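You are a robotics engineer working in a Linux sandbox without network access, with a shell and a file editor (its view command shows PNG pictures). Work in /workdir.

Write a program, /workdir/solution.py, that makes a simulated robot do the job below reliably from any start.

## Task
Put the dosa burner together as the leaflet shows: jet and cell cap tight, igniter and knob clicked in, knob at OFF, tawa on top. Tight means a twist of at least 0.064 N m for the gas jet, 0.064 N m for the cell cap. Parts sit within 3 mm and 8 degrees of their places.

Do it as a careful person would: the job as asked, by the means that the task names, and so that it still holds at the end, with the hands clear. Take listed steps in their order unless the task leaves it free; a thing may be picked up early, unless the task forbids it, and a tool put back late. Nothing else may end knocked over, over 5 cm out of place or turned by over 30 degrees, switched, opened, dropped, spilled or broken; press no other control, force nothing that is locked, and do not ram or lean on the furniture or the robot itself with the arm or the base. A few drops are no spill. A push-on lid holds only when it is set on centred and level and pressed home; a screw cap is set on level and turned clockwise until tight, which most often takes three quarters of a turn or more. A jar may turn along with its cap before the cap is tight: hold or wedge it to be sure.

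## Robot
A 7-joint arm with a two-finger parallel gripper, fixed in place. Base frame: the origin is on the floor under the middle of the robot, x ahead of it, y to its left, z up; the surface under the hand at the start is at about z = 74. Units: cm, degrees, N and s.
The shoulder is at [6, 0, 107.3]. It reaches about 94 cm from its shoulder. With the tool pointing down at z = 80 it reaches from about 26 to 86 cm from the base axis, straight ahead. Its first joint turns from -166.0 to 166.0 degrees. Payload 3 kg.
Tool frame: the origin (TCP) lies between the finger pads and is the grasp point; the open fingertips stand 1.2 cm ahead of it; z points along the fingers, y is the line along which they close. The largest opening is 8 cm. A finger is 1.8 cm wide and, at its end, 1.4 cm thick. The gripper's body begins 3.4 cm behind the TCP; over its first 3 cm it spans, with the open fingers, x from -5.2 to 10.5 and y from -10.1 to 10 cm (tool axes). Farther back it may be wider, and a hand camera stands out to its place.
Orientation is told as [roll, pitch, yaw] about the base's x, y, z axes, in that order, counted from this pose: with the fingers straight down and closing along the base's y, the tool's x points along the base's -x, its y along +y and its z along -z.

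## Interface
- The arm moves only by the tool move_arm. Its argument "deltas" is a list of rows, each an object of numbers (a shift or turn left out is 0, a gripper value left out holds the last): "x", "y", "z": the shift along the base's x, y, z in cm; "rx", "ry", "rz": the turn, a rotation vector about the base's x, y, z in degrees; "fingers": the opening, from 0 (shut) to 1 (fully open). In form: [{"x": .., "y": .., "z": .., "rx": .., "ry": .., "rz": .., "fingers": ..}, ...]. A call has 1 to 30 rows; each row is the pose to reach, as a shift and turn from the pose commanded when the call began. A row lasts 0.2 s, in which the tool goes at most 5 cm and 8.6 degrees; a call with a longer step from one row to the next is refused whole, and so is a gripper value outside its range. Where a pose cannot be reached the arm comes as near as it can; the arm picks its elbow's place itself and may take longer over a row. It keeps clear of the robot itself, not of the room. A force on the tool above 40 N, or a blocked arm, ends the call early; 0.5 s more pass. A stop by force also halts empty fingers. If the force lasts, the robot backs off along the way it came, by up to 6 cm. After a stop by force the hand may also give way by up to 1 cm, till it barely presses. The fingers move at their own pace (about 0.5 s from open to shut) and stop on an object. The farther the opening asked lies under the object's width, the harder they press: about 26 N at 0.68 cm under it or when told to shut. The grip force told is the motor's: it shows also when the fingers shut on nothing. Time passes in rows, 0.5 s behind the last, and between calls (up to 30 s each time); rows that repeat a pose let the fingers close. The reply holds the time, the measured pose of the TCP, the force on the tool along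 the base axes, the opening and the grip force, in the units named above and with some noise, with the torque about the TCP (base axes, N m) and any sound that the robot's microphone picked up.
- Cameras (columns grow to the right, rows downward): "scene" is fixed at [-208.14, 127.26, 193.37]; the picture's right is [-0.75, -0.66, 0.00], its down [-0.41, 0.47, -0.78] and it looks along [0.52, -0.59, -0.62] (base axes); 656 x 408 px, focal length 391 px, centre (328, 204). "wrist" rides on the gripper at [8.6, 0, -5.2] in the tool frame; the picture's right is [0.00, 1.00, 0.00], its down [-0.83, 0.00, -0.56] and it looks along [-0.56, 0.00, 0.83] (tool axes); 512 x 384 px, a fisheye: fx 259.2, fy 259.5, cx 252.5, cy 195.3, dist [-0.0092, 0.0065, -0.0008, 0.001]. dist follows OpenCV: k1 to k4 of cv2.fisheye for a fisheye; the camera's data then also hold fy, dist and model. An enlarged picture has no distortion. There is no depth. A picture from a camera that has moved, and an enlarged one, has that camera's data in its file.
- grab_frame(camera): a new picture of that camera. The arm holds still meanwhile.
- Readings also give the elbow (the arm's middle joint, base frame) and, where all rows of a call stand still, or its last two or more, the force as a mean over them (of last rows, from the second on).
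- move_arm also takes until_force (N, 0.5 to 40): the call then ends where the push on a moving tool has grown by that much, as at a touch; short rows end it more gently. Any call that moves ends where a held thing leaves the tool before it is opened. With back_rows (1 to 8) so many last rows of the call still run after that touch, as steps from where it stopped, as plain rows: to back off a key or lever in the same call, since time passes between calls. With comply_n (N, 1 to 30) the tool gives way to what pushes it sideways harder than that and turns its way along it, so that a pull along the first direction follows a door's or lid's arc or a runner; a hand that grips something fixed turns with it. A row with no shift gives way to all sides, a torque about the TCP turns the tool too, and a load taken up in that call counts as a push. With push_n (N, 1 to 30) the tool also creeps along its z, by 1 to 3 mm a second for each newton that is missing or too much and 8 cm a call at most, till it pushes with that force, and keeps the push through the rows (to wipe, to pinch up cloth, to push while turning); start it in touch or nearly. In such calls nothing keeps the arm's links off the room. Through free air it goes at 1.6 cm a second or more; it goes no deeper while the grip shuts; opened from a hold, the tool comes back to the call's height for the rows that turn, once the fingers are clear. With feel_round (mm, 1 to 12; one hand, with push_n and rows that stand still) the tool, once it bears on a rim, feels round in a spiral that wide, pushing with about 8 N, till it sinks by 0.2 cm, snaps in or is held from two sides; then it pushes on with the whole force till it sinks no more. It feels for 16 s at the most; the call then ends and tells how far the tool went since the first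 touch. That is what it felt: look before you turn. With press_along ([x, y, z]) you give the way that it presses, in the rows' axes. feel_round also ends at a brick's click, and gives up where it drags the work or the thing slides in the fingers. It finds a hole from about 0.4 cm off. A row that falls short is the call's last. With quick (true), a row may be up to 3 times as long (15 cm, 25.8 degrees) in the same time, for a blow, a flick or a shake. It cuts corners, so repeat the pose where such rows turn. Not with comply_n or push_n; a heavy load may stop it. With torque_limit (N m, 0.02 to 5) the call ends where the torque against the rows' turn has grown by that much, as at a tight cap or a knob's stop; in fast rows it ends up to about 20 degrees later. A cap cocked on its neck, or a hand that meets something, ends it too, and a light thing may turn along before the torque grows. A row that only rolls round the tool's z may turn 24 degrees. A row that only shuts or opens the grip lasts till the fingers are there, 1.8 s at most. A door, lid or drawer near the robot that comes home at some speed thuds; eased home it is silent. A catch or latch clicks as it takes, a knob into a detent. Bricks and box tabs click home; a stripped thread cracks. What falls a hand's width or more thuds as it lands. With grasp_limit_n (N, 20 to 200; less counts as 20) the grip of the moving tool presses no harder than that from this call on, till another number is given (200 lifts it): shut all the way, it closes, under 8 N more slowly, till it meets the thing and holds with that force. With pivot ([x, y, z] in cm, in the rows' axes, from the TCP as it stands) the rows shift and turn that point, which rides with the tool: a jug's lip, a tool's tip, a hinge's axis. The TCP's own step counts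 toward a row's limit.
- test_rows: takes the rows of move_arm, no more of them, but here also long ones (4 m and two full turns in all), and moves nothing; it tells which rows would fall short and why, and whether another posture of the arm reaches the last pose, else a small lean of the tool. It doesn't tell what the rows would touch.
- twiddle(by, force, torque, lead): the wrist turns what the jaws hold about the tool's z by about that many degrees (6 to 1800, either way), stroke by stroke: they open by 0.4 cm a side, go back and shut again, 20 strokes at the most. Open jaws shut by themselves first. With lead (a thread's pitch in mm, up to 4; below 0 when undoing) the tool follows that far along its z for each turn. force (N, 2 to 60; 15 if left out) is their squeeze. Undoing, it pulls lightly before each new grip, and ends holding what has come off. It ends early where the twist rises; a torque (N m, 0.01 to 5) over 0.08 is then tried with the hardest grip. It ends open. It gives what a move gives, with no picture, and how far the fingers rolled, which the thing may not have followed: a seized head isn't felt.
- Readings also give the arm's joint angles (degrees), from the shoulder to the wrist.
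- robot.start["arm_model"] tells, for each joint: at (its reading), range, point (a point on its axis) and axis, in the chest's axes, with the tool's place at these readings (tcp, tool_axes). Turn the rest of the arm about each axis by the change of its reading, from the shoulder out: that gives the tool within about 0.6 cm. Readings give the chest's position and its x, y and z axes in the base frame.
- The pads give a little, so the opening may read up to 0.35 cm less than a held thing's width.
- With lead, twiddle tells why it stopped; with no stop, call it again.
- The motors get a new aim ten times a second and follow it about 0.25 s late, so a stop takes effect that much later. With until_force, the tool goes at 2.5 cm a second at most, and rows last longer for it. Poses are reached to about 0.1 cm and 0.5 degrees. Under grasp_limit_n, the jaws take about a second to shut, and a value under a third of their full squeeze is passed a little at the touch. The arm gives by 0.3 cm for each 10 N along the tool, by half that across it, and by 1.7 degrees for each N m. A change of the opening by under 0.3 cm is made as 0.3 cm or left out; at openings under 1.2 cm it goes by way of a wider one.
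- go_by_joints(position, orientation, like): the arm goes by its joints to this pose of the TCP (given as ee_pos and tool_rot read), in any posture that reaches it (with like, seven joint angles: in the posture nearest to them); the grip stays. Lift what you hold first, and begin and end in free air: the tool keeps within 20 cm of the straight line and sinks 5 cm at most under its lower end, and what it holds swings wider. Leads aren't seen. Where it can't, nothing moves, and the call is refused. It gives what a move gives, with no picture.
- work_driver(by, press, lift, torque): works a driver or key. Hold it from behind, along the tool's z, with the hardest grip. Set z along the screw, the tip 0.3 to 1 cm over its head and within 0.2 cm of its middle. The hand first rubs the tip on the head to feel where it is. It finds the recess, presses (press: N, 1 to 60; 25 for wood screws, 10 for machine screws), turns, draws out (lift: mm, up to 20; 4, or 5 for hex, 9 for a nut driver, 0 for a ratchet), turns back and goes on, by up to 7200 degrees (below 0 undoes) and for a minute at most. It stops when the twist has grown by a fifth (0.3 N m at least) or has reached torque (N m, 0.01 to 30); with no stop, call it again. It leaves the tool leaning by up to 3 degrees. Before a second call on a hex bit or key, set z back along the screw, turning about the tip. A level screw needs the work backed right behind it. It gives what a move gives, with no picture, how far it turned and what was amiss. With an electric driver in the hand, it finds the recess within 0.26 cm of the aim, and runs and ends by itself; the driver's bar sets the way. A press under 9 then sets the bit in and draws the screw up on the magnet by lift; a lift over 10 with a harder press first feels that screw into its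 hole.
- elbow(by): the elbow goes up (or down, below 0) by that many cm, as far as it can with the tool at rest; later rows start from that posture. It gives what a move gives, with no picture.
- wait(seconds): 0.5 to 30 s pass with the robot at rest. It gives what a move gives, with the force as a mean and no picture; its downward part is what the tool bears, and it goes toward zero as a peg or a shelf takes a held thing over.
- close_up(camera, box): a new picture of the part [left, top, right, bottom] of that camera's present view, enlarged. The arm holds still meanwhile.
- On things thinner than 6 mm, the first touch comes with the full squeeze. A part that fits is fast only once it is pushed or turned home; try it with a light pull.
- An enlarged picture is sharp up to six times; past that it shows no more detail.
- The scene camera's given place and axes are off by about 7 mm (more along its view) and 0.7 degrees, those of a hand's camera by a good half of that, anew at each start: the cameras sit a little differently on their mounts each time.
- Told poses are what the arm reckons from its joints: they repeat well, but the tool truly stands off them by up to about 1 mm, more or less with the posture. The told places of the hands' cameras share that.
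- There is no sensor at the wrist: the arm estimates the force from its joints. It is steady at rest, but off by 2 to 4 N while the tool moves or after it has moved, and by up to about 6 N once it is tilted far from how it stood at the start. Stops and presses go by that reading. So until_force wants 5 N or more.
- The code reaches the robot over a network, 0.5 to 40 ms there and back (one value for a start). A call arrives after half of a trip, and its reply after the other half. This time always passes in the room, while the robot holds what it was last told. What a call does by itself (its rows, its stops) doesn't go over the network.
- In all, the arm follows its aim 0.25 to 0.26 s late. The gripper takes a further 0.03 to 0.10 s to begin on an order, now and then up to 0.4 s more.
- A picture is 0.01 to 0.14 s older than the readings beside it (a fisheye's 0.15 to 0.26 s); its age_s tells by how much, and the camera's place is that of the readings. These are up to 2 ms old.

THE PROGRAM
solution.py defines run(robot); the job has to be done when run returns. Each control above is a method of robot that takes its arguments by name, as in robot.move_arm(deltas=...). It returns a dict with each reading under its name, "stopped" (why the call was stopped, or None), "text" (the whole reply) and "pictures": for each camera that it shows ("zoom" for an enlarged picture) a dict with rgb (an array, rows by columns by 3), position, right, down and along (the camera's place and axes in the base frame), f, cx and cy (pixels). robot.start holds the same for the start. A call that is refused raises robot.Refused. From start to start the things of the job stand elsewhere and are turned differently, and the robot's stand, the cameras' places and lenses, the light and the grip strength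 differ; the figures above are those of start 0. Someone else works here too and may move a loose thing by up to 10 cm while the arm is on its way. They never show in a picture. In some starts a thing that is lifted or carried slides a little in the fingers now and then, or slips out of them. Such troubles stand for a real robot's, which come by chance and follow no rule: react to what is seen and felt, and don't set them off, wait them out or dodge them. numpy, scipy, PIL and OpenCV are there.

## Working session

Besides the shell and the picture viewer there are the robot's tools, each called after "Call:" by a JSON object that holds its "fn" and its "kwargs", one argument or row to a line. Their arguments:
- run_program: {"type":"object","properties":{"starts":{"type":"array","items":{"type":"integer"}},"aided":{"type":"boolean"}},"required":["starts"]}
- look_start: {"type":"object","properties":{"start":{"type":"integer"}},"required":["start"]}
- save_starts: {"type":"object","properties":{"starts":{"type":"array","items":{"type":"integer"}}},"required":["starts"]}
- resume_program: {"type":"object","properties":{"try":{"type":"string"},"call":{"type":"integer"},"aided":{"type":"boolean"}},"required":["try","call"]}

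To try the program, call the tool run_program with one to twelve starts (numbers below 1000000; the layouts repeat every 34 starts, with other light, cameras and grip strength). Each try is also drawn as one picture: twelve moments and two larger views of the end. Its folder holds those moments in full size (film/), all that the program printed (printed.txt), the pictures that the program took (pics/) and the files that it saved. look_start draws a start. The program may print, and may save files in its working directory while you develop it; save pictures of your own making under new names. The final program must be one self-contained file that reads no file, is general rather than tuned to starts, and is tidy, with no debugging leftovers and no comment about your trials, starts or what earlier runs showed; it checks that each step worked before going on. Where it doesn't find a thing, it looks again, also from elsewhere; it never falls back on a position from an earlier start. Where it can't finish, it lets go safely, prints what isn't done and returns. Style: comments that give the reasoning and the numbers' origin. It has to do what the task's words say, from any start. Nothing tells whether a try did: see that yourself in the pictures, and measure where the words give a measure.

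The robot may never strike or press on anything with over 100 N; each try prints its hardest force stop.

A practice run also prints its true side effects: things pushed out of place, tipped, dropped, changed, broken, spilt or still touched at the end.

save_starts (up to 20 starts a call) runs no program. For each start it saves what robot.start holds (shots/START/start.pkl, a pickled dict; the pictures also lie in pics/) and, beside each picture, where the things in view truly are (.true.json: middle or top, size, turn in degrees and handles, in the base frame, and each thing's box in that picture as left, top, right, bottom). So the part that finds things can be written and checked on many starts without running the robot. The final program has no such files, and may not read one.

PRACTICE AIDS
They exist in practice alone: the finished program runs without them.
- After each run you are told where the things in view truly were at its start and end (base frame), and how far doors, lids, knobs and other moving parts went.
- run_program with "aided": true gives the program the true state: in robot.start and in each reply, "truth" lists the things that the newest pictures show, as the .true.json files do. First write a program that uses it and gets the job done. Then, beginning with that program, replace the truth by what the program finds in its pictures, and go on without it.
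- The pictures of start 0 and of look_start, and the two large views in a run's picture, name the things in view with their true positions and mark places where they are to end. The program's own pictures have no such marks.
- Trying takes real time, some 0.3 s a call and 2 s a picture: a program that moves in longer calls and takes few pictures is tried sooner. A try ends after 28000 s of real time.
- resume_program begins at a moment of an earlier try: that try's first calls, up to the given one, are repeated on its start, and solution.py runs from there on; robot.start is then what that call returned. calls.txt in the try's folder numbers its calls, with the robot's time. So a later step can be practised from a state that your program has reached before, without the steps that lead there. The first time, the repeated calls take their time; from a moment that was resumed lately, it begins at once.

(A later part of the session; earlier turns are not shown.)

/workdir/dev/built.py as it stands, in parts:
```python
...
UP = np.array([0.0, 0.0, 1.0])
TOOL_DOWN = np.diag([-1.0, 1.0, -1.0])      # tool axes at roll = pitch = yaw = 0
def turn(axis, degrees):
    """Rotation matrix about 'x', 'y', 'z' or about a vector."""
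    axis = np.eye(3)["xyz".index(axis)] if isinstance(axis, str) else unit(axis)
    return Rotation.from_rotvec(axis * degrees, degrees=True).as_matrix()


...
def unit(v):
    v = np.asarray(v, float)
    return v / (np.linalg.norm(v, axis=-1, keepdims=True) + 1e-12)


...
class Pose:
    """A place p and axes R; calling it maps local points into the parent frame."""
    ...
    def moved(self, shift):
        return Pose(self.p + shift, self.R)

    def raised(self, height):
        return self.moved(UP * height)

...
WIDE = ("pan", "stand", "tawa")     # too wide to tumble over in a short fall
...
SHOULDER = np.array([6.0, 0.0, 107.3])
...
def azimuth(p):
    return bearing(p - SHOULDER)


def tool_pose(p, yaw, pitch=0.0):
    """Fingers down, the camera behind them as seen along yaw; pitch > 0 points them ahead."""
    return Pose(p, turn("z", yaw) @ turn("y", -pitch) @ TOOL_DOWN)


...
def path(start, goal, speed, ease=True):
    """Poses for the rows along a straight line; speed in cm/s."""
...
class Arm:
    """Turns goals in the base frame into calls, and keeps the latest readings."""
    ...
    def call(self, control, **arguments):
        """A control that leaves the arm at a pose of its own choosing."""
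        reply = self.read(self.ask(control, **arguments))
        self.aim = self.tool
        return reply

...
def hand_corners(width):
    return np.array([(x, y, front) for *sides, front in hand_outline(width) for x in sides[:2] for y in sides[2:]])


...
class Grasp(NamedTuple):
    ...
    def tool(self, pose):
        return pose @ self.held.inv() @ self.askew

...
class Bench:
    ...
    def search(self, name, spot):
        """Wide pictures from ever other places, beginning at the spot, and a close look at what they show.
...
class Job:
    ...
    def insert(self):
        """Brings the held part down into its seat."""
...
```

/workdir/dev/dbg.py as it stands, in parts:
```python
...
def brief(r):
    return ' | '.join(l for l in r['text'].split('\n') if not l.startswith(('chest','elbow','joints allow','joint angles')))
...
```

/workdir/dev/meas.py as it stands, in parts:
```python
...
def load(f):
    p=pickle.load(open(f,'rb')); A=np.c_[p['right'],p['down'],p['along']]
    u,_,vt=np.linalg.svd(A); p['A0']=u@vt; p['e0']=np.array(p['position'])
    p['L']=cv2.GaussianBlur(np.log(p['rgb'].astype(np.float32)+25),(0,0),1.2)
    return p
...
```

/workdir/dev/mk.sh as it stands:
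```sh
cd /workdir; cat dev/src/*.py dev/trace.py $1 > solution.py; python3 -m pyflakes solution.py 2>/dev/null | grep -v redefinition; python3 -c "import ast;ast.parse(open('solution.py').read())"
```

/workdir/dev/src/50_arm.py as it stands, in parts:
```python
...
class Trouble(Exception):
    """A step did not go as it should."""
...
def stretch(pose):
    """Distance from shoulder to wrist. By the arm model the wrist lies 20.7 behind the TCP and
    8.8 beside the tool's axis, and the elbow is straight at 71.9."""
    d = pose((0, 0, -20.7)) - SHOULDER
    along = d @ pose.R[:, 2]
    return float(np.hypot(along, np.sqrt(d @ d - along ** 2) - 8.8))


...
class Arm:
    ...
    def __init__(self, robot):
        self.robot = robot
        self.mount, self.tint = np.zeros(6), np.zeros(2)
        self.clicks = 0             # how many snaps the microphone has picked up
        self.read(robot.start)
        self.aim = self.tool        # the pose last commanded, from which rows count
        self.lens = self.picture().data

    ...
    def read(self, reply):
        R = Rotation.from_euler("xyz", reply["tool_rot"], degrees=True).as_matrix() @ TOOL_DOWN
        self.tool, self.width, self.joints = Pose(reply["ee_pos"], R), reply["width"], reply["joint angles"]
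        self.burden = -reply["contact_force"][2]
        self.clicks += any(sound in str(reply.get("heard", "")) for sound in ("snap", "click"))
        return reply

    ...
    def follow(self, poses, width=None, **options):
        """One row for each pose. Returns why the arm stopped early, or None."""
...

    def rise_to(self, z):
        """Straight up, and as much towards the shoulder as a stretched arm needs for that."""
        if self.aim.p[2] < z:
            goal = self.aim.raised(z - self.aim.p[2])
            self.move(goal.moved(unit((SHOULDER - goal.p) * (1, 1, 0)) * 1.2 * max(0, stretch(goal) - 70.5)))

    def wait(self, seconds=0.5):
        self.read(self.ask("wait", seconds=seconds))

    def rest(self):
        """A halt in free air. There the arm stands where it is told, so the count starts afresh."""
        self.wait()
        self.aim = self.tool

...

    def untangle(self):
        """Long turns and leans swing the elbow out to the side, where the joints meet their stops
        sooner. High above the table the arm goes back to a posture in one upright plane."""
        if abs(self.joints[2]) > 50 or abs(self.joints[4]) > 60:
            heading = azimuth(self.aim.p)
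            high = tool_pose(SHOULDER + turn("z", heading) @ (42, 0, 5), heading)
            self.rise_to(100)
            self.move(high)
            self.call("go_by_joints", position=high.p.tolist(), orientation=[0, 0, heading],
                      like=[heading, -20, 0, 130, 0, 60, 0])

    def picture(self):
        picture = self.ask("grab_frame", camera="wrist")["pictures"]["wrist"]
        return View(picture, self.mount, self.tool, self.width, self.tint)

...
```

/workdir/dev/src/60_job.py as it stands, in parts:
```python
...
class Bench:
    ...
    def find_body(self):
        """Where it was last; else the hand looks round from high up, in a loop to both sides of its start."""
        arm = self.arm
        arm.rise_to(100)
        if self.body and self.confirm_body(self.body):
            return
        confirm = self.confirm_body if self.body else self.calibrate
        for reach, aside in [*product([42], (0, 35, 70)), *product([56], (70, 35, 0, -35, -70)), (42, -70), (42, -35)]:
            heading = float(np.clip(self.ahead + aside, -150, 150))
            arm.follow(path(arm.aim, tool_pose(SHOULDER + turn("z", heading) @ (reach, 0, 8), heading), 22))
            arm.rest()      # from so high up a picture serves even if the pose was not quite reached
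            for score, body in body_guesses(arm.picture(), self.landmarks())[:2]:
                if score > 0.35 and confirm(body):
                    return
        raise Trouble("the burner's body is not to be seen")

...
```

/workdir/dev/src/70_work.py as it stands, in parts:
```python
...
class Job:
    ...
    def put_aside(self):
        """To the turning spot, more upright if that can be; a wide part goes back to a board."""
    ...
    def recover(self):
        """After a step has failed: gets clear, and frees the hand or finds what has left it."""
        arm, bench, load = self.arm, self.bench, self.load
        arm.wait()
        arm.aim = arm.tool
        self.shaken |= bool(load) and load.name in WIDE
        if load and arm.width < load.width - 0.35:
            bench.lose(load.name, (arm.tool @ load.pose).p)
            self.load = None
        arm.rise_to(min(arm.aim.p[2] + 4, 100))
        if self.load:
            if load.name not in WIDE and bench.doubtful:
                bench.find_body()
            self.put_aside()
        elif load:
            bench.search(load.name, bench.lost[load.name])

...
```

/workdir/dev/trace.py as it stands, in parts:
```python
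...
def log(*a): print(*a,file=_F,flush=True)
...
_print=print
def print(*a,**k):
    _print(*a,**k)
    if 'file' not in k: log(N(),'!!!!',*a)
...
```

```bash
cd /workdir && cat dev/trace.py; cat dev/x_drop.py; for s in 123 127 131; do echo "=== $s"; tail -n 30 runs/043_start$s/printed.txt | cut -c1-200; done
```

```text
# ---- DEV ONLY
import pickle, os, time, traceback
np.set_printoptions(suppress=True,precision=2,linewidth=220)
_F=open('trace.txt','w'); _N=[0]; _T={}; _J=[None]
def log(*a): print(*a,file=_F,flush=True)
def brief(r): return ' | '.join(l for l in r['text'].split('\n') if not l.startswith(('chest','elbow','joints allow','joint angles','finger_force','moment')))
class Logged:
    def __init__(s,r): s.r=r; s.start=r.start; s.Refused=r.Refused; s.f=open('log.txt','w'); s.n=0; s.t=0
    def __getattr__(s,name):
        def f(**k):
            r=getattr(s.r,name)(**k); s.n+=1; s.t=r.get('time',s.t)
            for t in r.get('truth',[]) if name in('grab_frame','close_up') else []: _T[t['name'].split()[-1]]=(s.n,t)
            d=k.get('deltas'); a={a:b for a,b in k.items() if a!='deltas'}
            last=d and {a:round(b,2) for a,b in d[-1].items() if abs(b)>.004 or a=='fingers'}
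            line=(s.n,name,len(d) if d else '',last or '',a or '','=>',brief(r)[:600] if name not in('grab_frame','close_up') else '',r.get('joint angles',''))
            print(*line,file=s.f,flush=True)
            if name=='twiddle': log('     ',s.n,'twiddle',r.get('fingers rolled'),r['ee_pos'][2],r['stopped'],r.get('heard',''))
            elif name=='go_by_joints': log('     ',s.n,name,_J[0].arm.joints,'->',r['joint angles'])
            elif name=='test_rows':
                if 'every row' not in r['text']: log('     ',s.n,name,last,r['text'][:110].replace('\n',' '))
            elif 'push_n' in k or r.get('heard') or (r.get('stopped') and 'until_force' not in k): log('     ',s.n,name,a,r.get('ee_pos'),r.get('contact_force'),r.get('heard',''),(r.get('stopped') or '')[:90])
            return r
        return f
def rel(pose):
    q=_J[0].bench.body.inv()@pose; return f'{q.p} tilt {q.tilt:.1f} yaw {q.yaw if not 45<q.tilt<135 else foot_bearing(q):.1f}'
def tru(name):
    n,t=_T.get(name,(0,None))
    if not t or n<_J[0].arm.robot.n-1: return ''
    B=_J[0].bench.body; c=np.array(t['centre'],float)
    if name=='tawa': c=c-turn('z',t['yaw'])@(6.6,0,0)
    return f"T {B.inv()(np.r_[c[:2],t['foot_top_z'][0]]).round(1)} {t['tilt']} {wrap(t['yaw']-B.yaw):.0f}"
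def keep(views,tag,name,pose,others=(),extra=()):
    n=_J[0].arm.robot.n; view=views[0]; sc=(420 if not view.fisheye else 512)/view.rgb.shape[1]
    im=cv2.resize(view.rgb[...,::-1],None,fx=sc,fy=sc,interpolation=cv2.INTER_AREA); im=(255*(im/255.)**.8).astype(np.uint8)
    for shape,P,o,c in ([(SHAPES[name],pose,others,(0,255,0))] if pose else [])+list(extra):
        for u,v in (view.project(P(seen_edges(view,shape,P,o)[0]))+.5)*sc-.5: cv2.circle(im,(int(round(u)),int(round(v))),1,c,-1)
    cv2.imwrite(f'd{n:03d}_{tag}_{name}.jpg',im)
    J=_J[0]; b=J.bench; pk=lambda P:(P.p,P.R)
    vs=[dict(pic=dict(v.data,rgb=cv2.imencode('.jpg',v.rgb,[1,95])[1]),tool=pk(v.tool),width=v.width) for v in views]
    pickle.dump(dict(views=vs,mount=J.arm.mount,tint=J.arm.tint,pose=pose and pk(pose),body=pk(b.body),truth={k:t for k,(m,t) in _T.items()},boards=[(pk(p),h) for p,h in b.boards],name=name,
        loose={k:pk(v) for k,v in b.loose.items()},fitted={k:pk(v) for k,v in b.fitted.items()},holders={k:pk(v) for k,v in b.holders.items()},held=J.load and pk(J.load.pose)),open(f'd{n:03d}_{tag}_{name}.pkl','wb'))
def after(owner,fname):
    def deco(g):
        f=getattr(owner,fname) if owner else globals()[fname]
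        def w(*a,**k):
            t=time.process_time(); r=f(*a,**k); _C[0]=time.process_time()-t; g(r,*a,**k); return r
        setattr(owner,fname,w) if owner else globals().__setitem__(fname,w)
        return g
    return deco
def N(): return _J[0].arm.robot.n
_V=[]; _C=[0]
@after(Arm,'close_up')
def _(r,*a,**k): _V[:]=_V[-2:]+[r]
@after(Bench,'calibrate')
@after(Bench,'confirm_body')
def _(r,s,b): log(N(),'body',r,s.body and (s.body.p,round(s.body.yaw,1)),s.arm.mount,s.arm.tint)
@after(Bench,'survey')
def _(r,s): log(N(),'survey',*[f'{k}{s.body.inv()(v.p).round(0)[:2]}' for k,v in s.loose.items()],'MISSING',set(SEATS)-set(s.loose)-set(s.fitted),'boards',*[f'{s.body.inv()(p.p)[:2]} {wrap(p.yaw-s.body.yaw):.1f}' for p,h in s.boards],f'cpu {_C[0]:.0f}')
@after(Bench,'fit_near')
def _(fit,s,name,views,guess,seated):
    P=fit.pose; log(N(),'exam',name,rel(P),f'm {fit.merit:.2f} w {fit.weight:.1f}',tru(name),f'twist {twist_of(views[0].tool):.0f}',f'cpu {_C[0]:.0f}','SEATED' if seated else '')
    keep(views,'exam',name,P,s.things(name,P.p),[(HOLDERS[k],h,(),(0,255,255)) for k,h in s.holders.items()])
@after(Bench,'lose')
def _(r,s,name,spot): log(N(),'LOST',name,s.body.inv()(spot))
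_review=Bench.review
def _rv(s,view,but):
    old=dict(s.loose); _review(s,view,but)
    m=support(view,s.landmarks()+SHEET,s.body,s.neighbours())
    if m[1]>60 and m[0]<.25: log(f'      widebody {m[0]:.2f} n {m[1]}')
    for k,v in s.loose.items():
        if v is not old[k]: log(N(),'  MOVED',k,rel(old[k]),'->',rel(v),tru(k)); keep([view],'moved',k,v)
Bench.review=_rv
_nh=Bench.note_holder
def _n(s,name,view):
    had=name in s.holders; _nh(s,name,view)
    if name in s.holders and not had: log('      holder',name,s.body.inv()(s.holders[name].p))
Bench.note_holder=_n
_refit=Bench.follow_body
def _rf(s,views,others):
    B=s.body; _refit(s,views,others); m=support(views[0],s.landmarks(),s.body,others)
    if s.doubtful or m[0]<.4 or np.linalg.norm(B.p-s.body.p)>.12: log('      body','DOUBT' if s.doubtful else '',B.inv()(s.body.p)[:2],f'{m[0]:.2f} n {m[1]}')
Bench.follow_body=_rf
@after(Job,'clear_away')
def _(r,s,name,bl): log(N(),'CLEARED',name,rel(s.bench.loose[name]))
@after(Planner,'plan')
def _(r,s,name,pose,due):
    if r[2]: return log('      blocker',r[2],f'cpu {_C[0]:.0f}')
    g=r[0]; t=g.tool(pose); log(f'      grasp {g.kind[0]:.1f} {g.kind[1:3]} askew {to_rotvec(g.askew.R).round(0)} twist {twist_of(t):.0f} lean {lean_of(t):.0f} open {g.opening:.1f} cost {g.cost:.1f} room {room_for(t,g.opening,s.bench.obstacles(pose.p,name)):.2f} sunk {s.bench.sunk(t,g.opening):.2f}','seat' if r[1] else 'SPOT',f'cpu {_C[0]:.0f}')
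@after(None,'refined')
def _(pose,views,name,p0,spread,reach,o=()):
    if len(views)==3: log(N(),'look2',name,p0.inv()(pose.p),f'm {judged(views[2:],name,pose,o).merit:.2f}'); keep(views[2:],'look2',name,pose,o)
@after(Bench,'overview')
def _(v,s,*a): keep([v],'over','all',None)
@after(Bench,'spots')
def _(r,s,view,name,fallen=False):
    if fallen: log(N(),'spots',name,*[f'{m:.2f}{s.body.inv()(p.p).round(1)}{p.tilt:.0f}' for m,p in r[:4]],tru(name),f'cpu {_C[0]:.0f}')
@after(None,'in_hand')
def _(r,view,name,held):
    P=r or held; log(N(),'inhand',name,'' if r else 'NO',P(held.inv().p),to_rotvec(P.R@held.R.T),f'm {judged([view],name,view.tool@P).merit:.2f} w {view.width}')
    b=_J[0].bench; keep([view],'in',name,view.tool@P,(),[(b.landmarks(),b.body,[(SHAPES[name],view.tool@P)],(255,255,0))])
_lower=Arm.lower
def _lo(s,*a):
    r=_lower(s,*a); L=_J[0].load
    if L or r: log(N(),'  lower',r,rel(s.tool@L.pose) if L else f'tips {s.tool((0,0,TIP))[2]-SHEET_Z:.2f}',f'twist {twist_of(s.tool):.0f} lean {lean_of(s.tool):.0f}')
    return r
Arm.lower=_lo
@after(Job,'advance')
def _(r,s,name):
    if r: log(N(),'=====',name,r,f't={s.arm.robot.t:.0f}')
@after(Job,'reopen')
def _(r,s): log(N(),'REOPEN',s.open_steps())
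_print=print
def print(*a,**k):
    _print(*a,**k)
    if 'file' not in k: log(N(),'!!!!',*a)
_init=Job.__init__
def _in(s,r): _J[0]=s; _init(s,r)
Job.__init__=_in
_run=run
def run(robot):
    t=time.time()
    try: _run(Logged(robot))
    except Exception: log(traceback.format_exc()); raise
    log('real',time.time()-t,'cpu',time.process_time())
DROP=['jet','igniter','top','cell','cap','knob']
_travel=Bench.travel; _todo=set(DROP); _rng=[None]
def _tr(s,goal,width=None,load=None):
    arm=s.arm
    if _rng[0] is None: _rng[0]=np.random.default_rng(int(abs(s.body.p[0]*1e5)))
    if not(load and load.name in _todo and np.linalg.norm(goal.p-arm.aim.p)>8): return _travel(s,goal,width,load)
    _todo.discard(load.name)
    f=arm.follow
    def g(poses,width=None,**o):
        del arm.follow
        k=max(1,int(_rng[0].uniform(0.1,0.7)*len(poses)))
        why=f(poses[:k]); log(N(),'DROP',load.name,k,len(poses),rel(arm.aim@load.pose))
        if why: return why
        f(poses[k:k+3],min(8,load.width+2.5)); arm.grip(0)
        return 'the held thing left the tool (injected)'
    arm.follow=g
    return _travel(s,goal,width,load)
Bench.travel=_tr
def _run(robot):
    global print
    job=Job(robot); b=job.bench; b.find_body(); b.survey()
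    p=print; print=lambda *a,**k: _print(*a,**k) if 'file' in k else log(N(),'!!!!',*a)
    for n in list(SEATS)[:9]:
        while job.goes[n]<10 and n not in b.fitted: job.attempt(n,job.advance)
    job.leave(); p('open',job.open_steps()[:-2])
=== 123
Traceback (most recent call last):
  File "solution.py", line 2232, in run
    try: _run(Logged(robot))
         ~~~~^^^^^^^^^^^^^^^
  File "solution.py", line 2259, in _run
    job.leave(); p('open',job.open_steps()[:-2])
    ~~~~~~~~~^^
  File "solution.py", line 2098, in leave
    self.arm.rise_to(108)
    ~~~~~~~~~~~~~~~~^^^^^
  File "solution.py", line 973, in rise_to
    self.move(goal.moved(unit((SHOULDER - goal.p) * (1, 1, 0)) * 1.2 * max(0, stretch(goal) - 70.5)))
    ~~~~~~~~~^^^^^^^^^^^^^^^^^^^^^^^^^^^^^^^^^^^^^^^^^^^^^^^^^^^^^^^^^^^^^^^^^^^^^^^^^^^^^^^^^^^^^^^^
  File "solution.py", line 967, in move
    raise Trouble(f"the arm stopped on its way: {why}")
<run_path>.Trouble: the arm stopped on its way: the pose is out of reach
=== 127
Traceback (most recent call last):
  File "solution.py", line 2232, in run
    try: _run(Logged(robot))
         ~~~~^^^^^^^^^^^^^^^
  File "solution.py", line 2259, in _run
    job.leave(); p('open',job.open_steps()[:-2])
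    ~~~~~~~~~^^
  File "solution.py", line 2098, in leave
    self.arm.rise_to(108)
    ~~~~~~~~~~~~~~~~^^^^^
  File "solution.py", line 973, in rise_to
    self.move(goal.moved(unit((SHOULDER - goal.p) * (1, 1, 0)) * 1.2 * max(0, stretch(goal) - 70.5)))
    ~~~~~~~~~^^^^^^^^^^^^^^^^^^^^^^^^^^^^^^^^^^^^^^^^^^^^^^^^^^^^^^^^^^^^^^^^^^^^^^^^^^^^^^^^^^^^^^^^
  File "solution.py", line 967, in move
    raise Trouble(f"the arm stopped on its way: {why}")
<run_path>.Trouble: the arm stopped on its way: the pose is out of reach
=== 131
Traceback (most recent call last):
  File "solution.py", line 2232, in run
    try: _run(Logged(robot))
         ~~~~^^^^^^^^^^^^^^^
  File "solution.py", line 2259, in _run
    job.leave(); p('open',job.open_steps()[:-2])
    ~~~~~~~~~^^
  File "solution.py", line 2098, in leave
    self.arm.rise_to(108)
    ~~~~~~~~~~~~~~~~^^^^^
  File "solution.py", line 973, in rise_to
    self.move(goal.moved(unit((SHOULDER - goal.p) * (1, 1, 0)) * 1.2 * max(0, stretch(goal) - 70.5)))
    ~~~~~~~~~^^^^^^^^^^^^^^^^^^^^^^^^^^^^^^^^^^^^^^^^^^^^^^^^^^^^^^^^^^^^^^^^^^^^^^^^^^^^^^^^^^^^^^^^
  File "solution.py", line 967, in move
    raise Trouble(f"the arm stopped on its way: {why}")
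<run_path>.Trouble: the arm stopped on its way: the pose is out of reach
```

```bash
cd /workdir && for s in 123 127 131; do echo "=== $s"; grep -n -B7 -A3 -m1 "out of reach" runs/043_start$s/trace.txt | cut -c1-220; grep -B2 -A3 -m1 "move_arm.*out of reach" runs/043_start$s/log.txt | cut -c1-900; done
```

```text
=== 123
9-66 LOST jet [-4.72  0.08  3.75]
10-70 spots jet 0.29[-9.1 -0.   0. ]0 0.14[-23.4  -4.3  -5.5]90 0.11[-25.4  -7.1  -5.5]90 0.00[-10.8   5.2  -7.2]0 T [-9.   0.1 -0.3] 90 -93 cpu 1
11-77 exam jet [-9.79  0.15  0.74] tilt 88.4 yaw 176.4 m 0.52 w 4.6 T [-9.   0.1 -0.3] 90 -93 twist 3 cpu 0 
12-84 exam jet [-9.79  0.18  0.7 ] tilt 87.4 yaw 175.0 m 0.53 w 4.8 T [-9.   0.1 -0.3] 90 -93 twist 3 cpu 1 
13-      grasp 1.5 (60, 0) askew [0. 0. 0.] twist -95 lean 30 open 2.9 cost 0.0 room 1.56 sunk 0.00 SPOT cpu 6
14-115 look2 jet [0.   0.04 0.01] m 0.43
15-128   lower True [  0.02 -12.55   0.14] tilt 15.1 yaw -99.8 twist 0 lean 45
16:133 !!!! jet: the arm stopped on its way: the pose is out of reach
17-135 !!!! jet: the arm stopped on its way: the pose is out of reach
18-137 !!!! jet: the arm stopped on its way: the pose is out of reach
19-139 !!!! jet: the arm stopped on its way: the pose is out of reach
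131 move_arm 3 {'z': 2.73}  => time: 166.4 | ee_pos: [44.13, 25.91, 85.42] | tool_rot: [-0.2, -44.8, 34.6] | contact_force: [0.0, -1.5, 2.0] | width: 2.39 [104.9, 22.5, -62.7, 146.0, 160.3, 22.5, -141.0]
132 move_arm 5 {'z': 14.58}  => time: 167.9 | ee_pos: [44.15, 25.84, 99.93] | tool_rot: [0.1, -44.7, 34.4] | contact_force: [0.9, -2.4, 1.5] | width: 2.39 [163.9, 22.3, -118.0, 150.5, 117.9, 8.3, -97.7]
133 move_arm 8 {'x': -3.4, 'y': -2.3, 'z': 12.3, 'rx': -25.18, 'ry': 37.17, 'rz': -0.38}  => time: 168.9 | ee_pos: [43.63, 25.59, 101.79] | tool_rot: [0.0, -38.1, 34.2] | contact_force: [0.2, -1.3, 1.5] | width: 2.39 | out of reach, approached as far as the arm can: row 2 (row 2: the arm would meet the robot's body; short by 0.6 cm and 2.0 degrees) [163.5, 32.8, -118.5, 155.5, 85.9, 18.3, -62.6]
134 wait   {'seconds': 0.5} => time: 169.9 | ee_pos: [43.64, 25.65, 101.82] | tool_rot: [-0.1, -38.3, 34.3] | contact_force: [0.0, -0.6, 1.2] | mean force: [-0.1, -0.57, 1.21] | width: 2.39 [163.6, 32.7, -118.5, 155.5, 86.2, 18.2, -63.0]
135 move_arm 7 {'x': -2.93, 'y': -2.0, 'z': 10.48, 'rx': -21.5, 'ry': 31.7, 'rz': 0.01}  => time: 170.6 | ee_pos: [43.64, 25.64, 101.81] | tool_rot: [-0.1, -38.3, 34.3] | contact_force: [-0.1, -0.6, 1.2] | width: 2.39 | out of reach, approached as far as the arm can: row 1 (row 1: the arm would meet the robot's body; short by 0.7 cm and 2.0 degrees) [163.6, 32.7, -118.5, 155.5, 86.2, 18.2, -63.0]
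136 wait   {'seconds': 0.5} => time: 171.7 | ee_pos: [43.64, 25.64, 101.82] | tool_rot: [-0.1, -38.3, 34.3] | contact_force: [-0.1, -0.6, 1.2] | mean force: [-0.1, -0.59, 1.21] | width: 2.39 [163.6, 32.7, -118.5, 155.5, 86.2, 18.2, -63.0]
=== 127
81-399 exam igniter [-12.02  -3.23  -6.88] tilt 75.0 yaw 20.1 m 0.71 w 7.7 T [-13.4  -3.8  -7.5] 75 -9 twist -42 cpu 1 
82-      400 test_rows {'x': 3.64, 'y': -19.34, 'z': -1.84, 'rx': 26.5, 'ry': 27.4, 'rz': -131.67} would fall short: row 10 (row 10: joint 7 at its end (1 is at the shoulder); short by 0.1 cm and 20.0 degrees;
83-      402 test_rows {'x': 3.64, 'y': -19.34, 'z': -1.84, 'rx': 26.5, 'ry': 27.4, 'rz': -131.67} would fall short: row 10 (row 10: joint 7 at its end (1 is at the shoulder); short by 0.1 cm and 20.0 degrees;
84-      404 test_rows {'x': 3.64, 'y': -19.34, 'z': -1.84, 'rx': 26.5, 'ry': 27.4, 'rz': -131.67} would fall short: row 10 (row 10: joint 7 at its end (1 is at the shoulder); short by 0.1 cm and 20.0 degrees;
85-      grasp 1.1 (60, 0) askew [-9. -1. 22.] twist 62 lean 20 open 3.3 cost 1.5 room 0.05 sunk 0.31 SPOT cpu 5
86-410 look2 igniter [ 0.  0. -0.] m 0.00
87-423   lower True [ -0.72 -10.81   0.4 ] tilt 84.9 yaw 113.5 twist 192 lean 30
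88:428 !!!! igniter: the arm stopped on its way: the pose is out of reach
89-430 !!!! igniter: the arm stopped on its way: the pose is out of reach
90-432 !!!! igniter: the arm stopped on its way: the pose is out of reach
91-434 !!!! igniter: the arm stopped on its way: the pose is out of reach
426 move_arm 3 {'z': 2.0}  => time: 616.8 | ee_pos: [28.67, 33.72, 85.07] | tool_rot: [0.3, 29.9, -111.8] | contact_force: [1.6, -0.2, -0.4] | width: 1.96 [-19.2, 20.7, 60.5, 146.9, -145.0, 4.4, -68.2]
427 move_arm 5 {'z': 14.91}  => time: 618.8 | ee_pos: [28.71, 33.78, 99.96] | tool_rot: [0.4, 29.7, -111.8] | contact_force: [0.2, 0.0, 1.1] | width: 1.96 [-110.0, 9.2, 159.2, 138.2, -164.7, -22.9, -32.1]
428 move_arm 20 {'x': 0.41, 'y': 0.62, 'z': 6.77, 'rx': 4.29, 'ry': 40.56, 'rz': -98.5}  => time: 620.7 | ee_pos: [28.97, 33.86, 101.03] | tool_rot: [-10.2, 25.8, -132.8] | contact_force: [0.4, -1.3, 0.7] | width: 1.96 | out of reach, approached as far as the arm can: row 7 (row 7: joint 3, 5 at its end (1 is at the shoulder); short by 0.4 cm and 3.0 degrees) [-115.7, 7.9, 164.0, 135.3, -163.1, -27.5, -14.9]
429 wait   {'seconds': 0.5} => time: 621.7 | ee_pos: [28.95, 33.87, 101.04] | tool_rot: [-10.2, 25.8, -132.7] | contact_force: [0.3, -0.9, 0.9] | mean force: [0.4, -0.94, 0.78] | width: 1.96 [-115.7, 7.9, 164.0, 135.4, -163.1, -27.5, -15.0]
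430 move_arm 20 {'x': 0.37, 'y': 0.55, 'z': 6.87, 'rx': 1.08, 'ry': 36.85, 'rz': -100.42}  => time: 623.5 | ee_pos: [29.16, 33.87, 101.7] | tool_rot: [-15.1, 21.5, -144.7] | contact_force: [0.9, -1.3, 1.2] | width: 1.96 | out of reach, approached as far as the arm can: row 6 (row 6: joint 3, 5 at its end (1 is at the shoulder); short by 0.5 cm and 5.0 degrees) [-117.0, 6.9, 164.9, 133.3, -163.1, -30.5, -3.4]
431 wait   {'seconds': 0.5} => time: 624.5 | ee_pos: [29.16, 33.87, 101.69] | tool_rot: [-15.0, 21.5, -144.6] | contact_force: [1.0, -1.2, 1.1] | mean force: [0.97, -1.23, 1.19] | width: 1.96 [-117.0, 6.9, 164.9, 133.3, -163.1, -30.5, -3.4]
=== 131
115-613 exam cell [ 13.17 -10.3   -6.65] tilt 73.8 yaw 179.2 m 0.51 w 5.0 T [ 15.6 -10.3  -7.3] 75 87 twist 3 cpu 1 
116-      grasp 1.3 (45, 0) askew [0. 0. 0.] twist -80 lean 29 open 2.7 cost 0.0 room 1.48 sunk 0.04 seat cpu 0
117-622 look2 cell [-0.05 -0.03 -0.01] m 0.66
118-635 inhand cell  [ 0.02  0.01 -0.03] [ 0.   -0.02 -0.4 ] m 0.77 w 1.3
119-      body  [ 0.06 -0.11] 0.70 n 243
120-639   lower True [ -7.25 -12.3    0.64] tilt 0.3 yaw -75.2 twist -1 lean 45
121-      640 move_arm {'push_n': 9, 'feel_round': 2, 'press_along': [0, 0, -1]} [35.48, 43.63, 83.41] [0.2, -1.4, -0.5]  stopped in row 5: it sank and bears again, or is held from two sides; the commanded pose i
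122:646 !!!! cell: the arm stopped on its way: the pose is out of reach
123-648 !!!! cell: the arm stopped on its way: the pose is out of reach
124-650 !!!! cell: the arm stopped on its way: the pose is out of reach
125-652 !!!! cell: the arm stopped on its way: the pose is out of reach
644 move_arm 4 {'z': 3.53}  => time: 844.1 | ee_pos: [35.53, 43.66, 86.89] | tool_rot: [0.6, -45.6, 54.5] | contact_force: [0.8, -0.6, -2.6] | width: 2.19 [114.5, 25.9, -52.4, 134.4, 155.2, 17.7, -134.4]
645 move_arm 4 {'z': 13.06}  => time: 845.5 | ee_pos: [35.5, 43.6, 99.95] | tool_rot: [0.6, -45.6, 54.4] | contact_force: [0.2, -2.2, -2.6] | width: 2.19 [136.6, 4.4, -74.6, 130.4, 150.1, -3.7, -141.9]
646 move_arm 8 {'x': -5.97, 'y': -8.83, 'z': 12.3, 'rx': -37.91, 'ry': 25.52, 'rz': 1.09}  => time: 847.3 | ee_pos: [33.12, 40.1, 104.8] | tool_rot: [0.2, -28.8, 54.9] | contact_force: [-0.5, -1.0, -1.4] | width: 2.19 | out of reach, approached as far as the arm can: row 4 (row 4: joint 5, 6 at its end (1 is at the shoulder); short by 1.7 cm and 6.0 degrees) [154.3, -6.5, -92.3, 119.3, 163.3, -32.6, -162.8]
647 wait   {'seconds': 0.5} => time: 848.3 | ee_pos: [33.12, 40.11, 104.8] | tool_rot: [0.2, -28.8, 54.9] | contact_force: [-0.5, -0.9, -1.4] | mean force: [-0.57, -0.94, -1.41] | width: 2.19 [154.2, -6.5, -92.3, 119.3, 163.4, -32.6, -162.8]
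648 move_arm 5 {'x': -3.59, 'y': -5.32, 'z': 7.5, 'rx': -23.82, 'ry': 16.19, 'rz': 0.96}  => time: 849.0 | ee_pos: [33.0, 39.95, 104.93] | tool_rot: [0.2, -28.8, 54.9] | contact_force: [1.1, -1.1, -2.4] | width: 2.19 | out of reach, approached as far as the arm can: row 1 (row 1: joint 5, 6 at its end (1 is at the shoulder); short by 1.0 cm and 4.0 degrees) [150.3, -5.9, -88.7, 119.5, 164.6, -32.6, -163.9]
649 wait   {'seconds': 0.5} => time: 850.1 | ee_pos: [33.01, 39.95, 104.93] | tool_rot: [0.2, -28.8, 54.9] | contact_force: [1.0, -1.0, -2.3] | mean force: [0.99, -1.14, -2.32] | width: 2.19 [150.3, -6.0, -88.8, 119.5, 164.5, -32.6, -163.9]
```

```bash
cd /workdir && cat > dev/x_esc.py <<'EOF'
def run(robot):
    np.set_printoptions(suppress=True,precision=1)
    arm=Arm(robot); _print('start',arm.tool.p,arm.joints)
    heading=azimuth(arm.aim.p)
    high = tool_pose(SHOULDER + turn("z", heading) @ (42, 0, 5), heading)
    try:
        r=arm.call("go_by_joints", position=high.p.tolist(), orientation=[0, 0, heading], like=[heading, -20, 0, 130, 0, 60, 0])
        _print(brief(r), arm.joints)
    except Trouble as t: _print(t)
EOF
bash dev/mk.sh dev/x_esc.py; grep -n "" runs/043_start123/calls.txt | sed -n 128,136p | cut -c1-150; python3 -c "
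import pickle
s=pickle.load(open('shots/0/start.pkl','rb')); print([j['range'] for j in s['arm_model']['joints']] if 'joints' in s['arm_model'] else s['arm_model'])"
```

```text
128:128 162.9 s move_arm
129:129 164.2 s move_arm
130:130 165.2 s wait
131:131 166.4 s move_arm
132:132 167.9 s move_arm
133:133 168.9 s move_arm
134:134 169.9 s wait
135:135 170.6 s move_arm
136:136 171.7 s wait
{'at': [11.49, -21.21, 0.61, 140.17, 0.29, 61.0, 11.89], 'range': [[-164.0, 164.0], [-99.0, 99.0], [-164.0, 164.0], [6.0, 174.0], [-164.0, 164.0], [-33.0, 179.0], [-209.0, 119.0]], 'point': [[6.0, 0.0, 0.0], [6.0, 0.0, 0.0], [-5.2, -2.28, 29.46], [2.31, -0.66, 32.44], [39.09, 7.15, 21.07], [39.09, 7.15, 21.07], [47.71, 8.97, 10.38]], 'axis': [[0.0, 0.0, 1.0], [-0.1991, 0.98, 0.0], [-0.3546, -0.0721, 0.9323], [-0.2089, 0.9779, -0.0039], [0.8561, 0.1809, -0.4842], [-0.2064, 0.9785, 0.0006], [0.0006, 0.0008, -1.0]], 'slides': [False, False, False, False, False, False, False], 'tcp': [47.71, 8.98, 0.38], 'tool_axes': [[-1.0, -0.0004, -0.0006], [-0.0004, 1.0, 0.0008], [0.0006, 0.0008, -1.0]]}
```

Call:
{"fn": "resume_program", "kwargs": {
  "try": "043_start123",
  "call": 134,
  "aided": true
}}

```text
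start 123: the program ran to its end; ended at 175 s after 2 calls; force stops 0; side effects: none; picture: runs/044_start123/film.png
truly, at the start (base frame, cm): steel burner body middle [52.5, 33.9, 78.7], turned -46.0 degrees; drip pan middle [21.9, 55.3, 75.7], turned -49.0 degrees; burner cup middle [41.3, 51.0, 76.3], turned -49.0 degrees; flame ring middle [33.2, 46.3, 75.8], turned -91.0 degrees; burner top middle [26.8, 39.3, 75.7], turned -93.0 degrees; round pan stand middle [36.9, 67.3, 78.0], turned -49.0 degrees; igniter cell middle [77.8, 5.5, 77.5], turned -47.0 degrees; black iron tawa middle [76.5, 17.2, 77.4], turned -137.0 degrees; gas jet middle [36.3, 53.2, 75.7], turned -49.0 degrees; spark igniter middle [49.2, 61.7, 75.6], turned 37.0 degrees; gas knob middle [71.9, 0.8, 76.2], turned -47.0 degrees; cell cap middle [61.1, 13.7, 75.9], turned -47.0 degrees
truly, at the end (base frame, cm): steel burner body middle [52.5, 33.9, 78.7], turned -46.0 degrees; drip pan middle [21.9, 55.3, 75.7], turned -49.0 degrees; burner cup middle [41.3, 51.0, 76.3], turned -49.0 degrees; flame ring middle [33.2, 46.3, 75.8], turned -91.0 degrees; burner top middle [26.8, 39.3, 75.7], turned -93.0 degrees; round pan stand middle [36.9, 67.3, 78.0], turned -49.0 degrees; igniter cell middle [77.8, 5.5, 77.5], turned -47.0 degrees; black iron tawa middle [76.5, 17.2, 77.4], turned -137.0 degrees; gas jet middle [44.5, 26.1, 81.9], turned -20.0 degrees; spark igniter middle [49.2, 61.7, 75.6], turned 37.0 degrees; gas knob middle [71.9, 0.8, 76.2], turned -47.0 degrees; cell cap middle [61.1, 13.7, 75.9], turned -47.0 degrees
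start [ 43.6  25.6 101.8] [163.6, 32.7, -118.5, 155.5, 86.2, 18.2, -63.0]
time: 174.6 | ee_pos: [40.7, 23.62, 112.29] | tool_rot: [0.2, -0.2, 34.1] | contact_force: [2.3, -1.1, -0.9] | width: 2.39 [33.5, -24.6, 0.5, 136.3, 0.4, 68.1, -0.2]
```

Call:
{"fn": "resume_program", "kwargs": {
  "try": "043_start127",
  "call": 429,
  "aided": true
}}

```text
start 127: the program ran to its end; ended at 622 s after 2 calls; force stops 0; side effects: none; picture: runs/045_start127/film.png
truly, at the start (base frame, cm): steel burner body middle [36.9, 42.0, 78.7], turned -46.0 degrees; drip pan middle [2.6, 62.6, 75.7], turned 177.0 degrees; burner cup middle [27.2, 58.9, 76.3], turned -47.0 degrees; flame ring middle [21.8, 52.6, 75.8], turned -148.0 degrees; burner top middle [13.7, 46.7, 75.7], turned 134.0 degrees; round pan stand middle [22.9, 78.0, 78.0], turned 114.0 degrees; igniter cell middle [61.5, 13.6, 77.5], turned -48.0 degrees; black iron tawa middle [60.5, 25.4, 77.4], turned -138.0 degrees; gas jet middle [20.1, 59.6, 75.7], turned 67.0 degrees; spark igniter middle [33.9, 70.0, 75.6], turned -153.0 degrees; gas knob middle [55.5, 9.1, 76.2], turned -48.0 degrees; cell cap middle [45.0, 22.3, 75.9], turned -48.0 degrees; parts board middle [60.0, 25.0, 75.1], turned -48.0 degrees
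truly, at the end (base frame, cm): steel burner body middle [36.8, 41.9, 78.7], turned -46.0 degrees; drip pan middle [37.8, 42.9, 81.9], turned -47.0 degrees; burner cup middle [13.0, 54.0, 76.3], turned -62.0 degrees; flame ring middle [16.7, 63.5, 75.8], turned -88.0 degrees; burner top middle [13.7, 46.7, 75.7], turned 134.0 degrees; round pan stand middle [22.9, 78.0, 78.0], turned 114.0 degrees; igniter cell middle [61.5, 13.6, 77.5], turned -48.0 degrees; black iron tawa middle [60.5, 25.4, 77.4], turned -138.0 degrees; gas jet middle [37.8, 42.9, 83.5], turned -45.0 degrees; spark igniter middle [29.1, 34.7, 81.8], turned 162.0 degrees; gas knob middle [55.5, 9.1, 76.2], turned -48.0 degrees; cell cap middle [45.0, 22.3, 75.9], turned -48.0 degrees; parts board middle [60.0, 25.0, 75.1], turned -48.0 degrees; parts board middle [18.9, 65.1, 75.1], turned -47.0 degrees
start [ 28.9  33.9 101. ] [-115.7, 7.9, 164.0, 135.4, -163.1, -27.5, -15.0]
go_by_joints was refused: it found no way there; nothing moved
```

Call:
{"fn": "resume_program", "kwargs": {
  "try": "043_start131",
  "call": 647,
  "aided": true
}}

```text
start 131: the program ran to its end; ended at 853 s after 2 calls; force stops 0; side effects: none; picture: runs/046_start131/film.png
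truly, at the start (base frame, cm): steel burner body middle [48.9, 46.1, 78.7], turned -49.0 degrees; drip pan middle [12.8, 60.6, 75.7], turned 34.0 degrees; burner cup middle [34.9, 62.0, 76.3], turned -41.0 degrees; flame ring middle [29.3, 55.5, 75.8], turned -41.0 degrees; burner top middle [24.0, 45.8, 75.7], turned -48.0 degrees; round pan stand middle [28.2, 77.5, 78.0], turned -41.0 degrees; black iron tawa middle [68.4, 25.4, 77.4], turned -132.0 degrees; gas jet middle [29.6, 63.5, 75.7], turned -41.0 degrees; spark igniter middle [40.6, 71.8, 75.6], turned -161.0 degrees; gas knob middle [65.2, 8.6, 76.2], turned -42.0 degrees; cell cap middle [53.3, 20.6, 75.9], turned -42.0 degrees; parts board middle [26.0, 67.3, 75.1], turned -41.0 degrees
truly, at the end (base frame, cm): 
start [ 33.1  40.1 104.8] [154.2, -6.5, -92.3, 119.3, 163.4, -32.6, -162.8]
time: 853.3 | ee_pos: [29.55, 34.82, 112.28] | tool_rot: [-0.2, 0.0, 55.8] | contact_force: [-0.3, -0.4, -1.6] | width: 2.19 [55.7, -24.3, 0.3, 136.0, -0.1, 68.4, 0.2]
```

```bash
cd /workdir && cat > dev/t50.py <<'EOF'
import re,glob,pickle,numpy as np,sys
sys.path.insert(0,'dev')
from lib import *
M=pickle.load(open('shots/0/start.pkl','rb'))['arm_model']
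def fk(j):
    pose=Pose()
    for at,a,pt,ax in zip(M['at'],j,M['point'],M['axis']): pose=pose@Pose(pt,turn(np.array(ax),a-at))@Pose(np.negative(pt))
    return (pose@Pose(M['tcp'],np.transpose(M['tool_axes']))).raised(107.3)
S=[]
for f in sorted(glob.glob('runs/0[34]*/log.txt')):
    for l in open(f):
        m=re.search(r'ee_pos: \[(.*?)\].*\[([^\[]*)\]$',l.strip())
        if m:
            j=np.array(eval(m[2])); p=np.array(eval(m[1]))
            if len(j)==7 and (abs(j[2])>50 or abs(j[4])>60) and 99.5<p[2]<105: S.append((f,l.split()[0],p,j))
print(len(S))
print(np.abs([fk(j).p[2]-p[2] for f,n,p,j in S]).max())
for bump in (0,15,30):
  for N in (2,3,4):
    out=[]
    for f,n,p,j in S[::2]:
        home=np.array([azimuth(p),-24,0,136,0,68,0])
        W=[j+s*(home-j)-np.eye(7)[3]*bump*(0<s<1) for s in np.linspace(0,1,N+1)]
        low=1e9;r=0;dev=0;sink=0
        for a,b in zip(W,W[1:]):
            A,B=fk(a).p,fk(b).p
            for s in np.linspace(0,1,6):
                T=fk(a+s*(b-a)); c=T(hand_corners(8)); low=min(low,c[:,2].min()); r=max(r,np.hypot(*c[:,:2].T).max()-max(np.hypot(*fk(j)(hand_corners(8))[:,:2].T).max(),0)*0)
                dev=max(dev,np.linalg.norm(T.p-A-s*(B-A))); sink=max(sink,min(A[2],B[2])-T.p[2])
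        out.append((low,r,dev,sink))
    out=np.array(out); print(bump,N,'low',out[:,0].min().round(1),'r',out[:,1].max().round(1),'dev',out[:,2].max().round(1),'sink',out[:,3].max().round(1))
EOF
python3 dev/t50.py
```

```text
535
0.09514724309573808
0 2 low 84.0 r 87.7 dev 7.8 sink 3.0
0 3 low 83.8 r 87.7 dev 3.9 sink 1.1
0 4 low 83.8 r 87.7 dev 2.3 sink 1.6
15 2 low 89.0 r 87.7 dev 9.4 sink 5.7
15 3 low 90.3 r 87.7 dev 4.5 sink 2.6
15 4 low 90.3 r 87.7 dev 2.9 sink 1.9
30 2 low 94.6 r 87.7 dev 11.5 sink 6.2
30 3 low 95.8 r 87.9 dev 6.9 sink 1.7
30 4 low 95.8 r 88.5 dev 5.3 sink 1.9
```

View /workdir/start0/pics/000_scene.png

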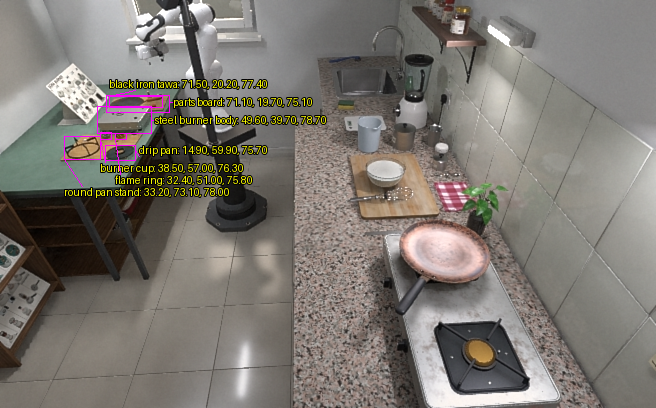

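```bash
cd /workdir && cp -r dev/src dev/old/src_043 && python3 - <<'EOF'
import sys; sys.path.insert(0,'dev'); from ed import *
sub('50_arm.py','''        self.robot = robot
''','''        self.robot, self.model = robot, robot.start["arm_model"]
''')
s=open('dev/src/50_arm.py').read()
a=s.index('    def rise_to'); b=s.index('    def wait')
s=s[:a]+'''    def head_for(self, goal):
        """As near to a goal in free air as the joints allow."""
        why = self.follow(path(self.aim, goal, 22))
        if why and "out of reach" not in why:
            raise Trouble(f"the arm stopped on its way: {why}")

    def rise_to(self, z):
        """Straight up, and as much towards the shoulder as a stretched arm needs for that."""
        if self.aim.p[2] < z:
            goal = self.aim.raised(z - self.aim.p[2])
            self.head_for(goal.moved(unit((SHOULDER - goal.p) * (1, 1, 0)) * 1.2 * max(0, stretch(goal) - 70.5)))

'''+s[b:]
a=s.index('    def untangle'); b=s.index('    def picture')
s=s[:a]+'''    def take_posture(self, joints):
        """Goes by the joints to these angles; the arm model tells where the tool is then."""
        model, tool = self.model, Pose(UP * SHOULDER[2])
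        for angle, at, point, axis in zip(joints, model["at"], model["point"], model["axis"]):
            tool = tool @ Pose(point, turn(axis, angle - at)) @ Pose(np.negative(point))
        tool = tool @ Pose(model["tcp"], np.transpose(model["tool_axes"]))
        angles = Rotation.from_matrix(tool.R @ TOOL_DOWN).as_euler("xyz", degrees=True)
        self.call("go_by_joints", position=tool.p.tolist(), orientation=angles.tolist(), like=joints.tolist())

    def untangle(self):
        """Long turns and leans swing the elbow out and roll the wrist over, where the joints meet their
        stops sooner. The arm goes back into one upright plane, with the tool 42 cm out and above the
        shoulder. On the way the elbow is 35 degrees straighter, which keeps the hand high as it swings."""
        if abs(self.joints[2]) > 50 or abs(self.joints[4]) > 60:
            self.rise_to(100)
            start, plain = np.array(self.joints), np.array([azimuth(self.aim.p), -24, 0, 136, 0, 68, 0])
            for share in (1 / 3, 2 / 3):
                self.take_posture(start + share * (plain - start) - (0, 0, 0, 35, 0, 0, 0))
            self.take_posture(plain)

'''+s[b:]
open('dev/src/50_arm.py','w').write(s)
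sub('60_job.py','''            arm.follow(path(arm.aim, tool_pose(SHOULDER + turn("z", heading) @ (reach, 0, 8), heading), 22))
            arm.rest()      # from so high up a picture serves even if the pose was not quite reached
''','''            arm.head_for(tool_pose(SHOULDER + turn("z", heading) @ (reach, 0, 8), heading))
            arm.rest()
''')
sub('70_work.py','''        if self.load:
            if load.name not in WIDE and bench.doubtful:
                bench.find_body()
            self.put_aside()
''','''        if not self.load or load.name not in WIDE:      # a wide part is not swung about
            arm.untangle()
            if bench.doubtful:
                bench.find_body()
        if self.load:
            self.put_aside()
''')
EOF
cat > dev/x_esc.py <<'EOF'
def run(robot):
    np.set_printoptions(suppress=True,precision=1)
    if 'arm_model' not in robot.start: _print('no model'); robot.start['arm_model']=MODEL
    arm=Arm(robot); _print('start',arm.tool.p,arm.joints)
    c=arm.call
    def g(*a,**k):
        r=c(*a,**k); _print(np.array(k['like']),arm.joints,r['ee_pos'],r['time'],r['stopped']); return r
    arm.call=g
    try: arm.untangle()
    except Trouble as t: _print(t)
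EOF
python3 -c "
import pickle
print('MODEL=',pickle.load(open('shots/0/start.pkl','rb'))['arm_model'])" >> dev/x_esc.py
python3 - <<'EOF'
import pickle,glob
print({tuple(pickle.load(open(f,'rb'))['chest position']) for f in glob.glob('/workdir/shots/*/start.pkl')})
EOF
bash dev/mk.sh dev/x_esc.py
```

```text
{(0.01, 0.01, 107.32), (-0.01, -0.0, 107.31), (0.0, 0.0, 107.29), (-0.0, 0.0, 107.28), (0.0, 0.01, 107.3), (-0.01, -0.01, 107.29), (0.01, -0.0, 107.31), (0.01, -0.0, 107.3), (0.0, -0.01, 107.31), (-0.0, -0.02, 107.29), (0.01, -0.02, 107.31), (-0.01, 0.03, 107.29), (0.01, 0.01, 107.31), (0.01, 0.01, 107.3), (0.0, 0.01, 107.29), (-0.01, -0.0, 107.29), (-0.01, 0.01, 107.31), (-0.01, 0.01, 107.3), (0.0, -0.0, 107.31), (0.0, -0.0, 107.3), (-0.01, -0.01, 107.31), (-0.01, -0.01, 107.3), (0.0, -0.01, 107.28), (0.03, 0.0, 107.29), (-0.01, 0.01, 107.29)}
```

Call:
{"fn": "resume_program", "kwargs": {
  "try": "043_start127",
  "call": 429,
  "aided": true
}}

```text
start 127: the program ran to its end; ended at 629 s after 4 calls; force stops 0; side effects: none; picture: runs/047_start127/film.png
truly, at the start (base frame, cm): steel burner body middle [36.9, 42.0, 78.7], turned -46.0 degrees; drip pan middle [2.6, 62.6, 75.7], turned 177.0 degrees; burner cup middle [27.2, 58.9, 76.3], turned -47.0 degrees; flame ring middle [21.8, 52.6, 75.8], turned -148.0 degrees; burner top middle [13.7, 46.7, 75.7], turned 134.0 degrees; round pan stand middle [22.9, 78.0, 78.0], turned 114.0 degrees; igniter cell middle [61.5, 13.6, 77.5], turned -48.0 degrees; black iron tawa middle [60.5, 25.4, 77.4], turned -138.0 degrees; gas jet middle [20.1, 59.6, 75.7], turned 67.0 degrees; spark igniter middle [33.9, 70.0, 75.6], turned -153.0 degrees; gas knob middle [55.5, 9.1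, 76.2], turned -48.0 degrees; cell cap middle [45.0, 22.3, 75.9], turned -48.0 degrees; parts board middle [60.0, 25.0, 75.1], turned -48.0 degrees
truly, at the end (base frame, cm): steel burner body middle [36.8, 41.9, 78.7], turned -46.0 degrees; drip pan middle [37.8, 42.9, 81.9], turned -47.0 degrees; burner cup middle [13.0, 54.0, 76.3], turned -62.0 degrees; flame ring middle [16.7, 63.5, 75.8], turned -88.0 degrees; burner top middle [13.7, 46.7, 75.7], turned 134.0 degrees; round pan stand middle [22.9, 78.0, 78.0], turned 114.0 degrees; igniter cell middle [61.5, 13.6, 77.5], turned -48.0 degrees; black iron tawa middle [60.5, 25.4, 77.4], turned -138.0 degrees; gas jet middle [37.8, 42.9, 83.5], turned -45.0 degrees; spark igniter middle [29.1, 34.7, 81.8], turned 162.0 degrees; gas knob middle [55.5, 9.1, 76.2], turned -48.0 degrees; cell cap middle [45.0, 22.3, 75.9], turned -48.0 degrees
start [ 28.9  33.9 101. ] [-115.7, 7.9, 164.0, 135.4, -163.1, -27.5, -15.0]
[ -58.5   -2.7  109.3  100.6 -108.7    4.3  -10. ] [-54.8, -3.4, 105.2, 100.4, -109.3, 3.6, -9.1] [42.99, 58.08, 132.32] 624.2 None
[ -1.3 -13.4  54.7 100.8 -54.4  36.2  -5. ] [-0.8, -13.1, 54.4, 100.6, -54.8, 36.6, -4.6] [43.14, 52.68, 142.03] 626.5 None
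[ 55.9 -24.    0.  136.    0.   68.    0. ] [54.0, -24.0, 1.7, 136.0, 0.6, 68.1, -0.5] [29.67, 34.87, 112.09] 628.7 None
```

Call:
{"fn": "resume_program", "kwargs": {
  "try": "043_start131",
  "call": 647,
  "aided": true
}}

```text
start 131: the program ran to its end; ended at 854 s after 4 calls; force stops 0; side effects: none; picture: runs/048_start131/film.png
truly, at the start (base frame, cm): steel burner body middle [48.9, 46.1, 78.7], turned -49.0 degrees; drip pan middle [12.8, 60.6, 75.7], turned 34.0 degrees; burner cup middle [34.9, 62.0, 76.3], turned -41.0 degrees; flame ring middle [29.3, 55.5, 75.8], turned -41.0 degrees; burner top middle [24.0, 45.8, 75.7], turned -48.0 degrees; round pan stand middle [28.2, 77.5, 78.0], turned -41.0 degrees; black iron tawa middle [68.4, 25.4, 77.4], turned -132.0 degrees; gas jet middle [29.6, 63.5, 75.7], turned -41.0 degrees; spark igniter middle [40.6, 71.8, 75.6], turned -161.0 degrees; gas knob middle [65.2, 8.6, 76.2], turned -42.0 degrees; cell cap middle [53.3, 20.6, 75.9], turned -42.0 degrees; parts board middle [26.0, 67.3, 75.1], turned -41.0 degrees
truly, at the end (base frame, cm): 
start [ 33.1  40.1 104.8] [154.2, -6.5, -92.3, 119.3, 163.4, -32.6, -162.8]
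[ 121.4  -12.3  -61.5   89.9  108.9    0.9 -108.5] [114.4, -10.4, -56.5, 90.7, 108.8, 2.9, -105.9] [51.23, 47.1, 148.99] 850.4 None
[ 88.7 -18.2 -30.8  95.4  54.5  34.5 -54.3] [87.4, -17.9, -29.8, 95.4, 55.3, 34.5, -54.8] [39.3, 47.5, 156.31] 852.4 None
[ 55.9 -24.    0.  136.    0.   68.    0. ] [54.4, -24.0, 1.2, 136.0, 0.7, 67.9, -0.6] [29.69, 34.91, 112.06] 854.4 None
```

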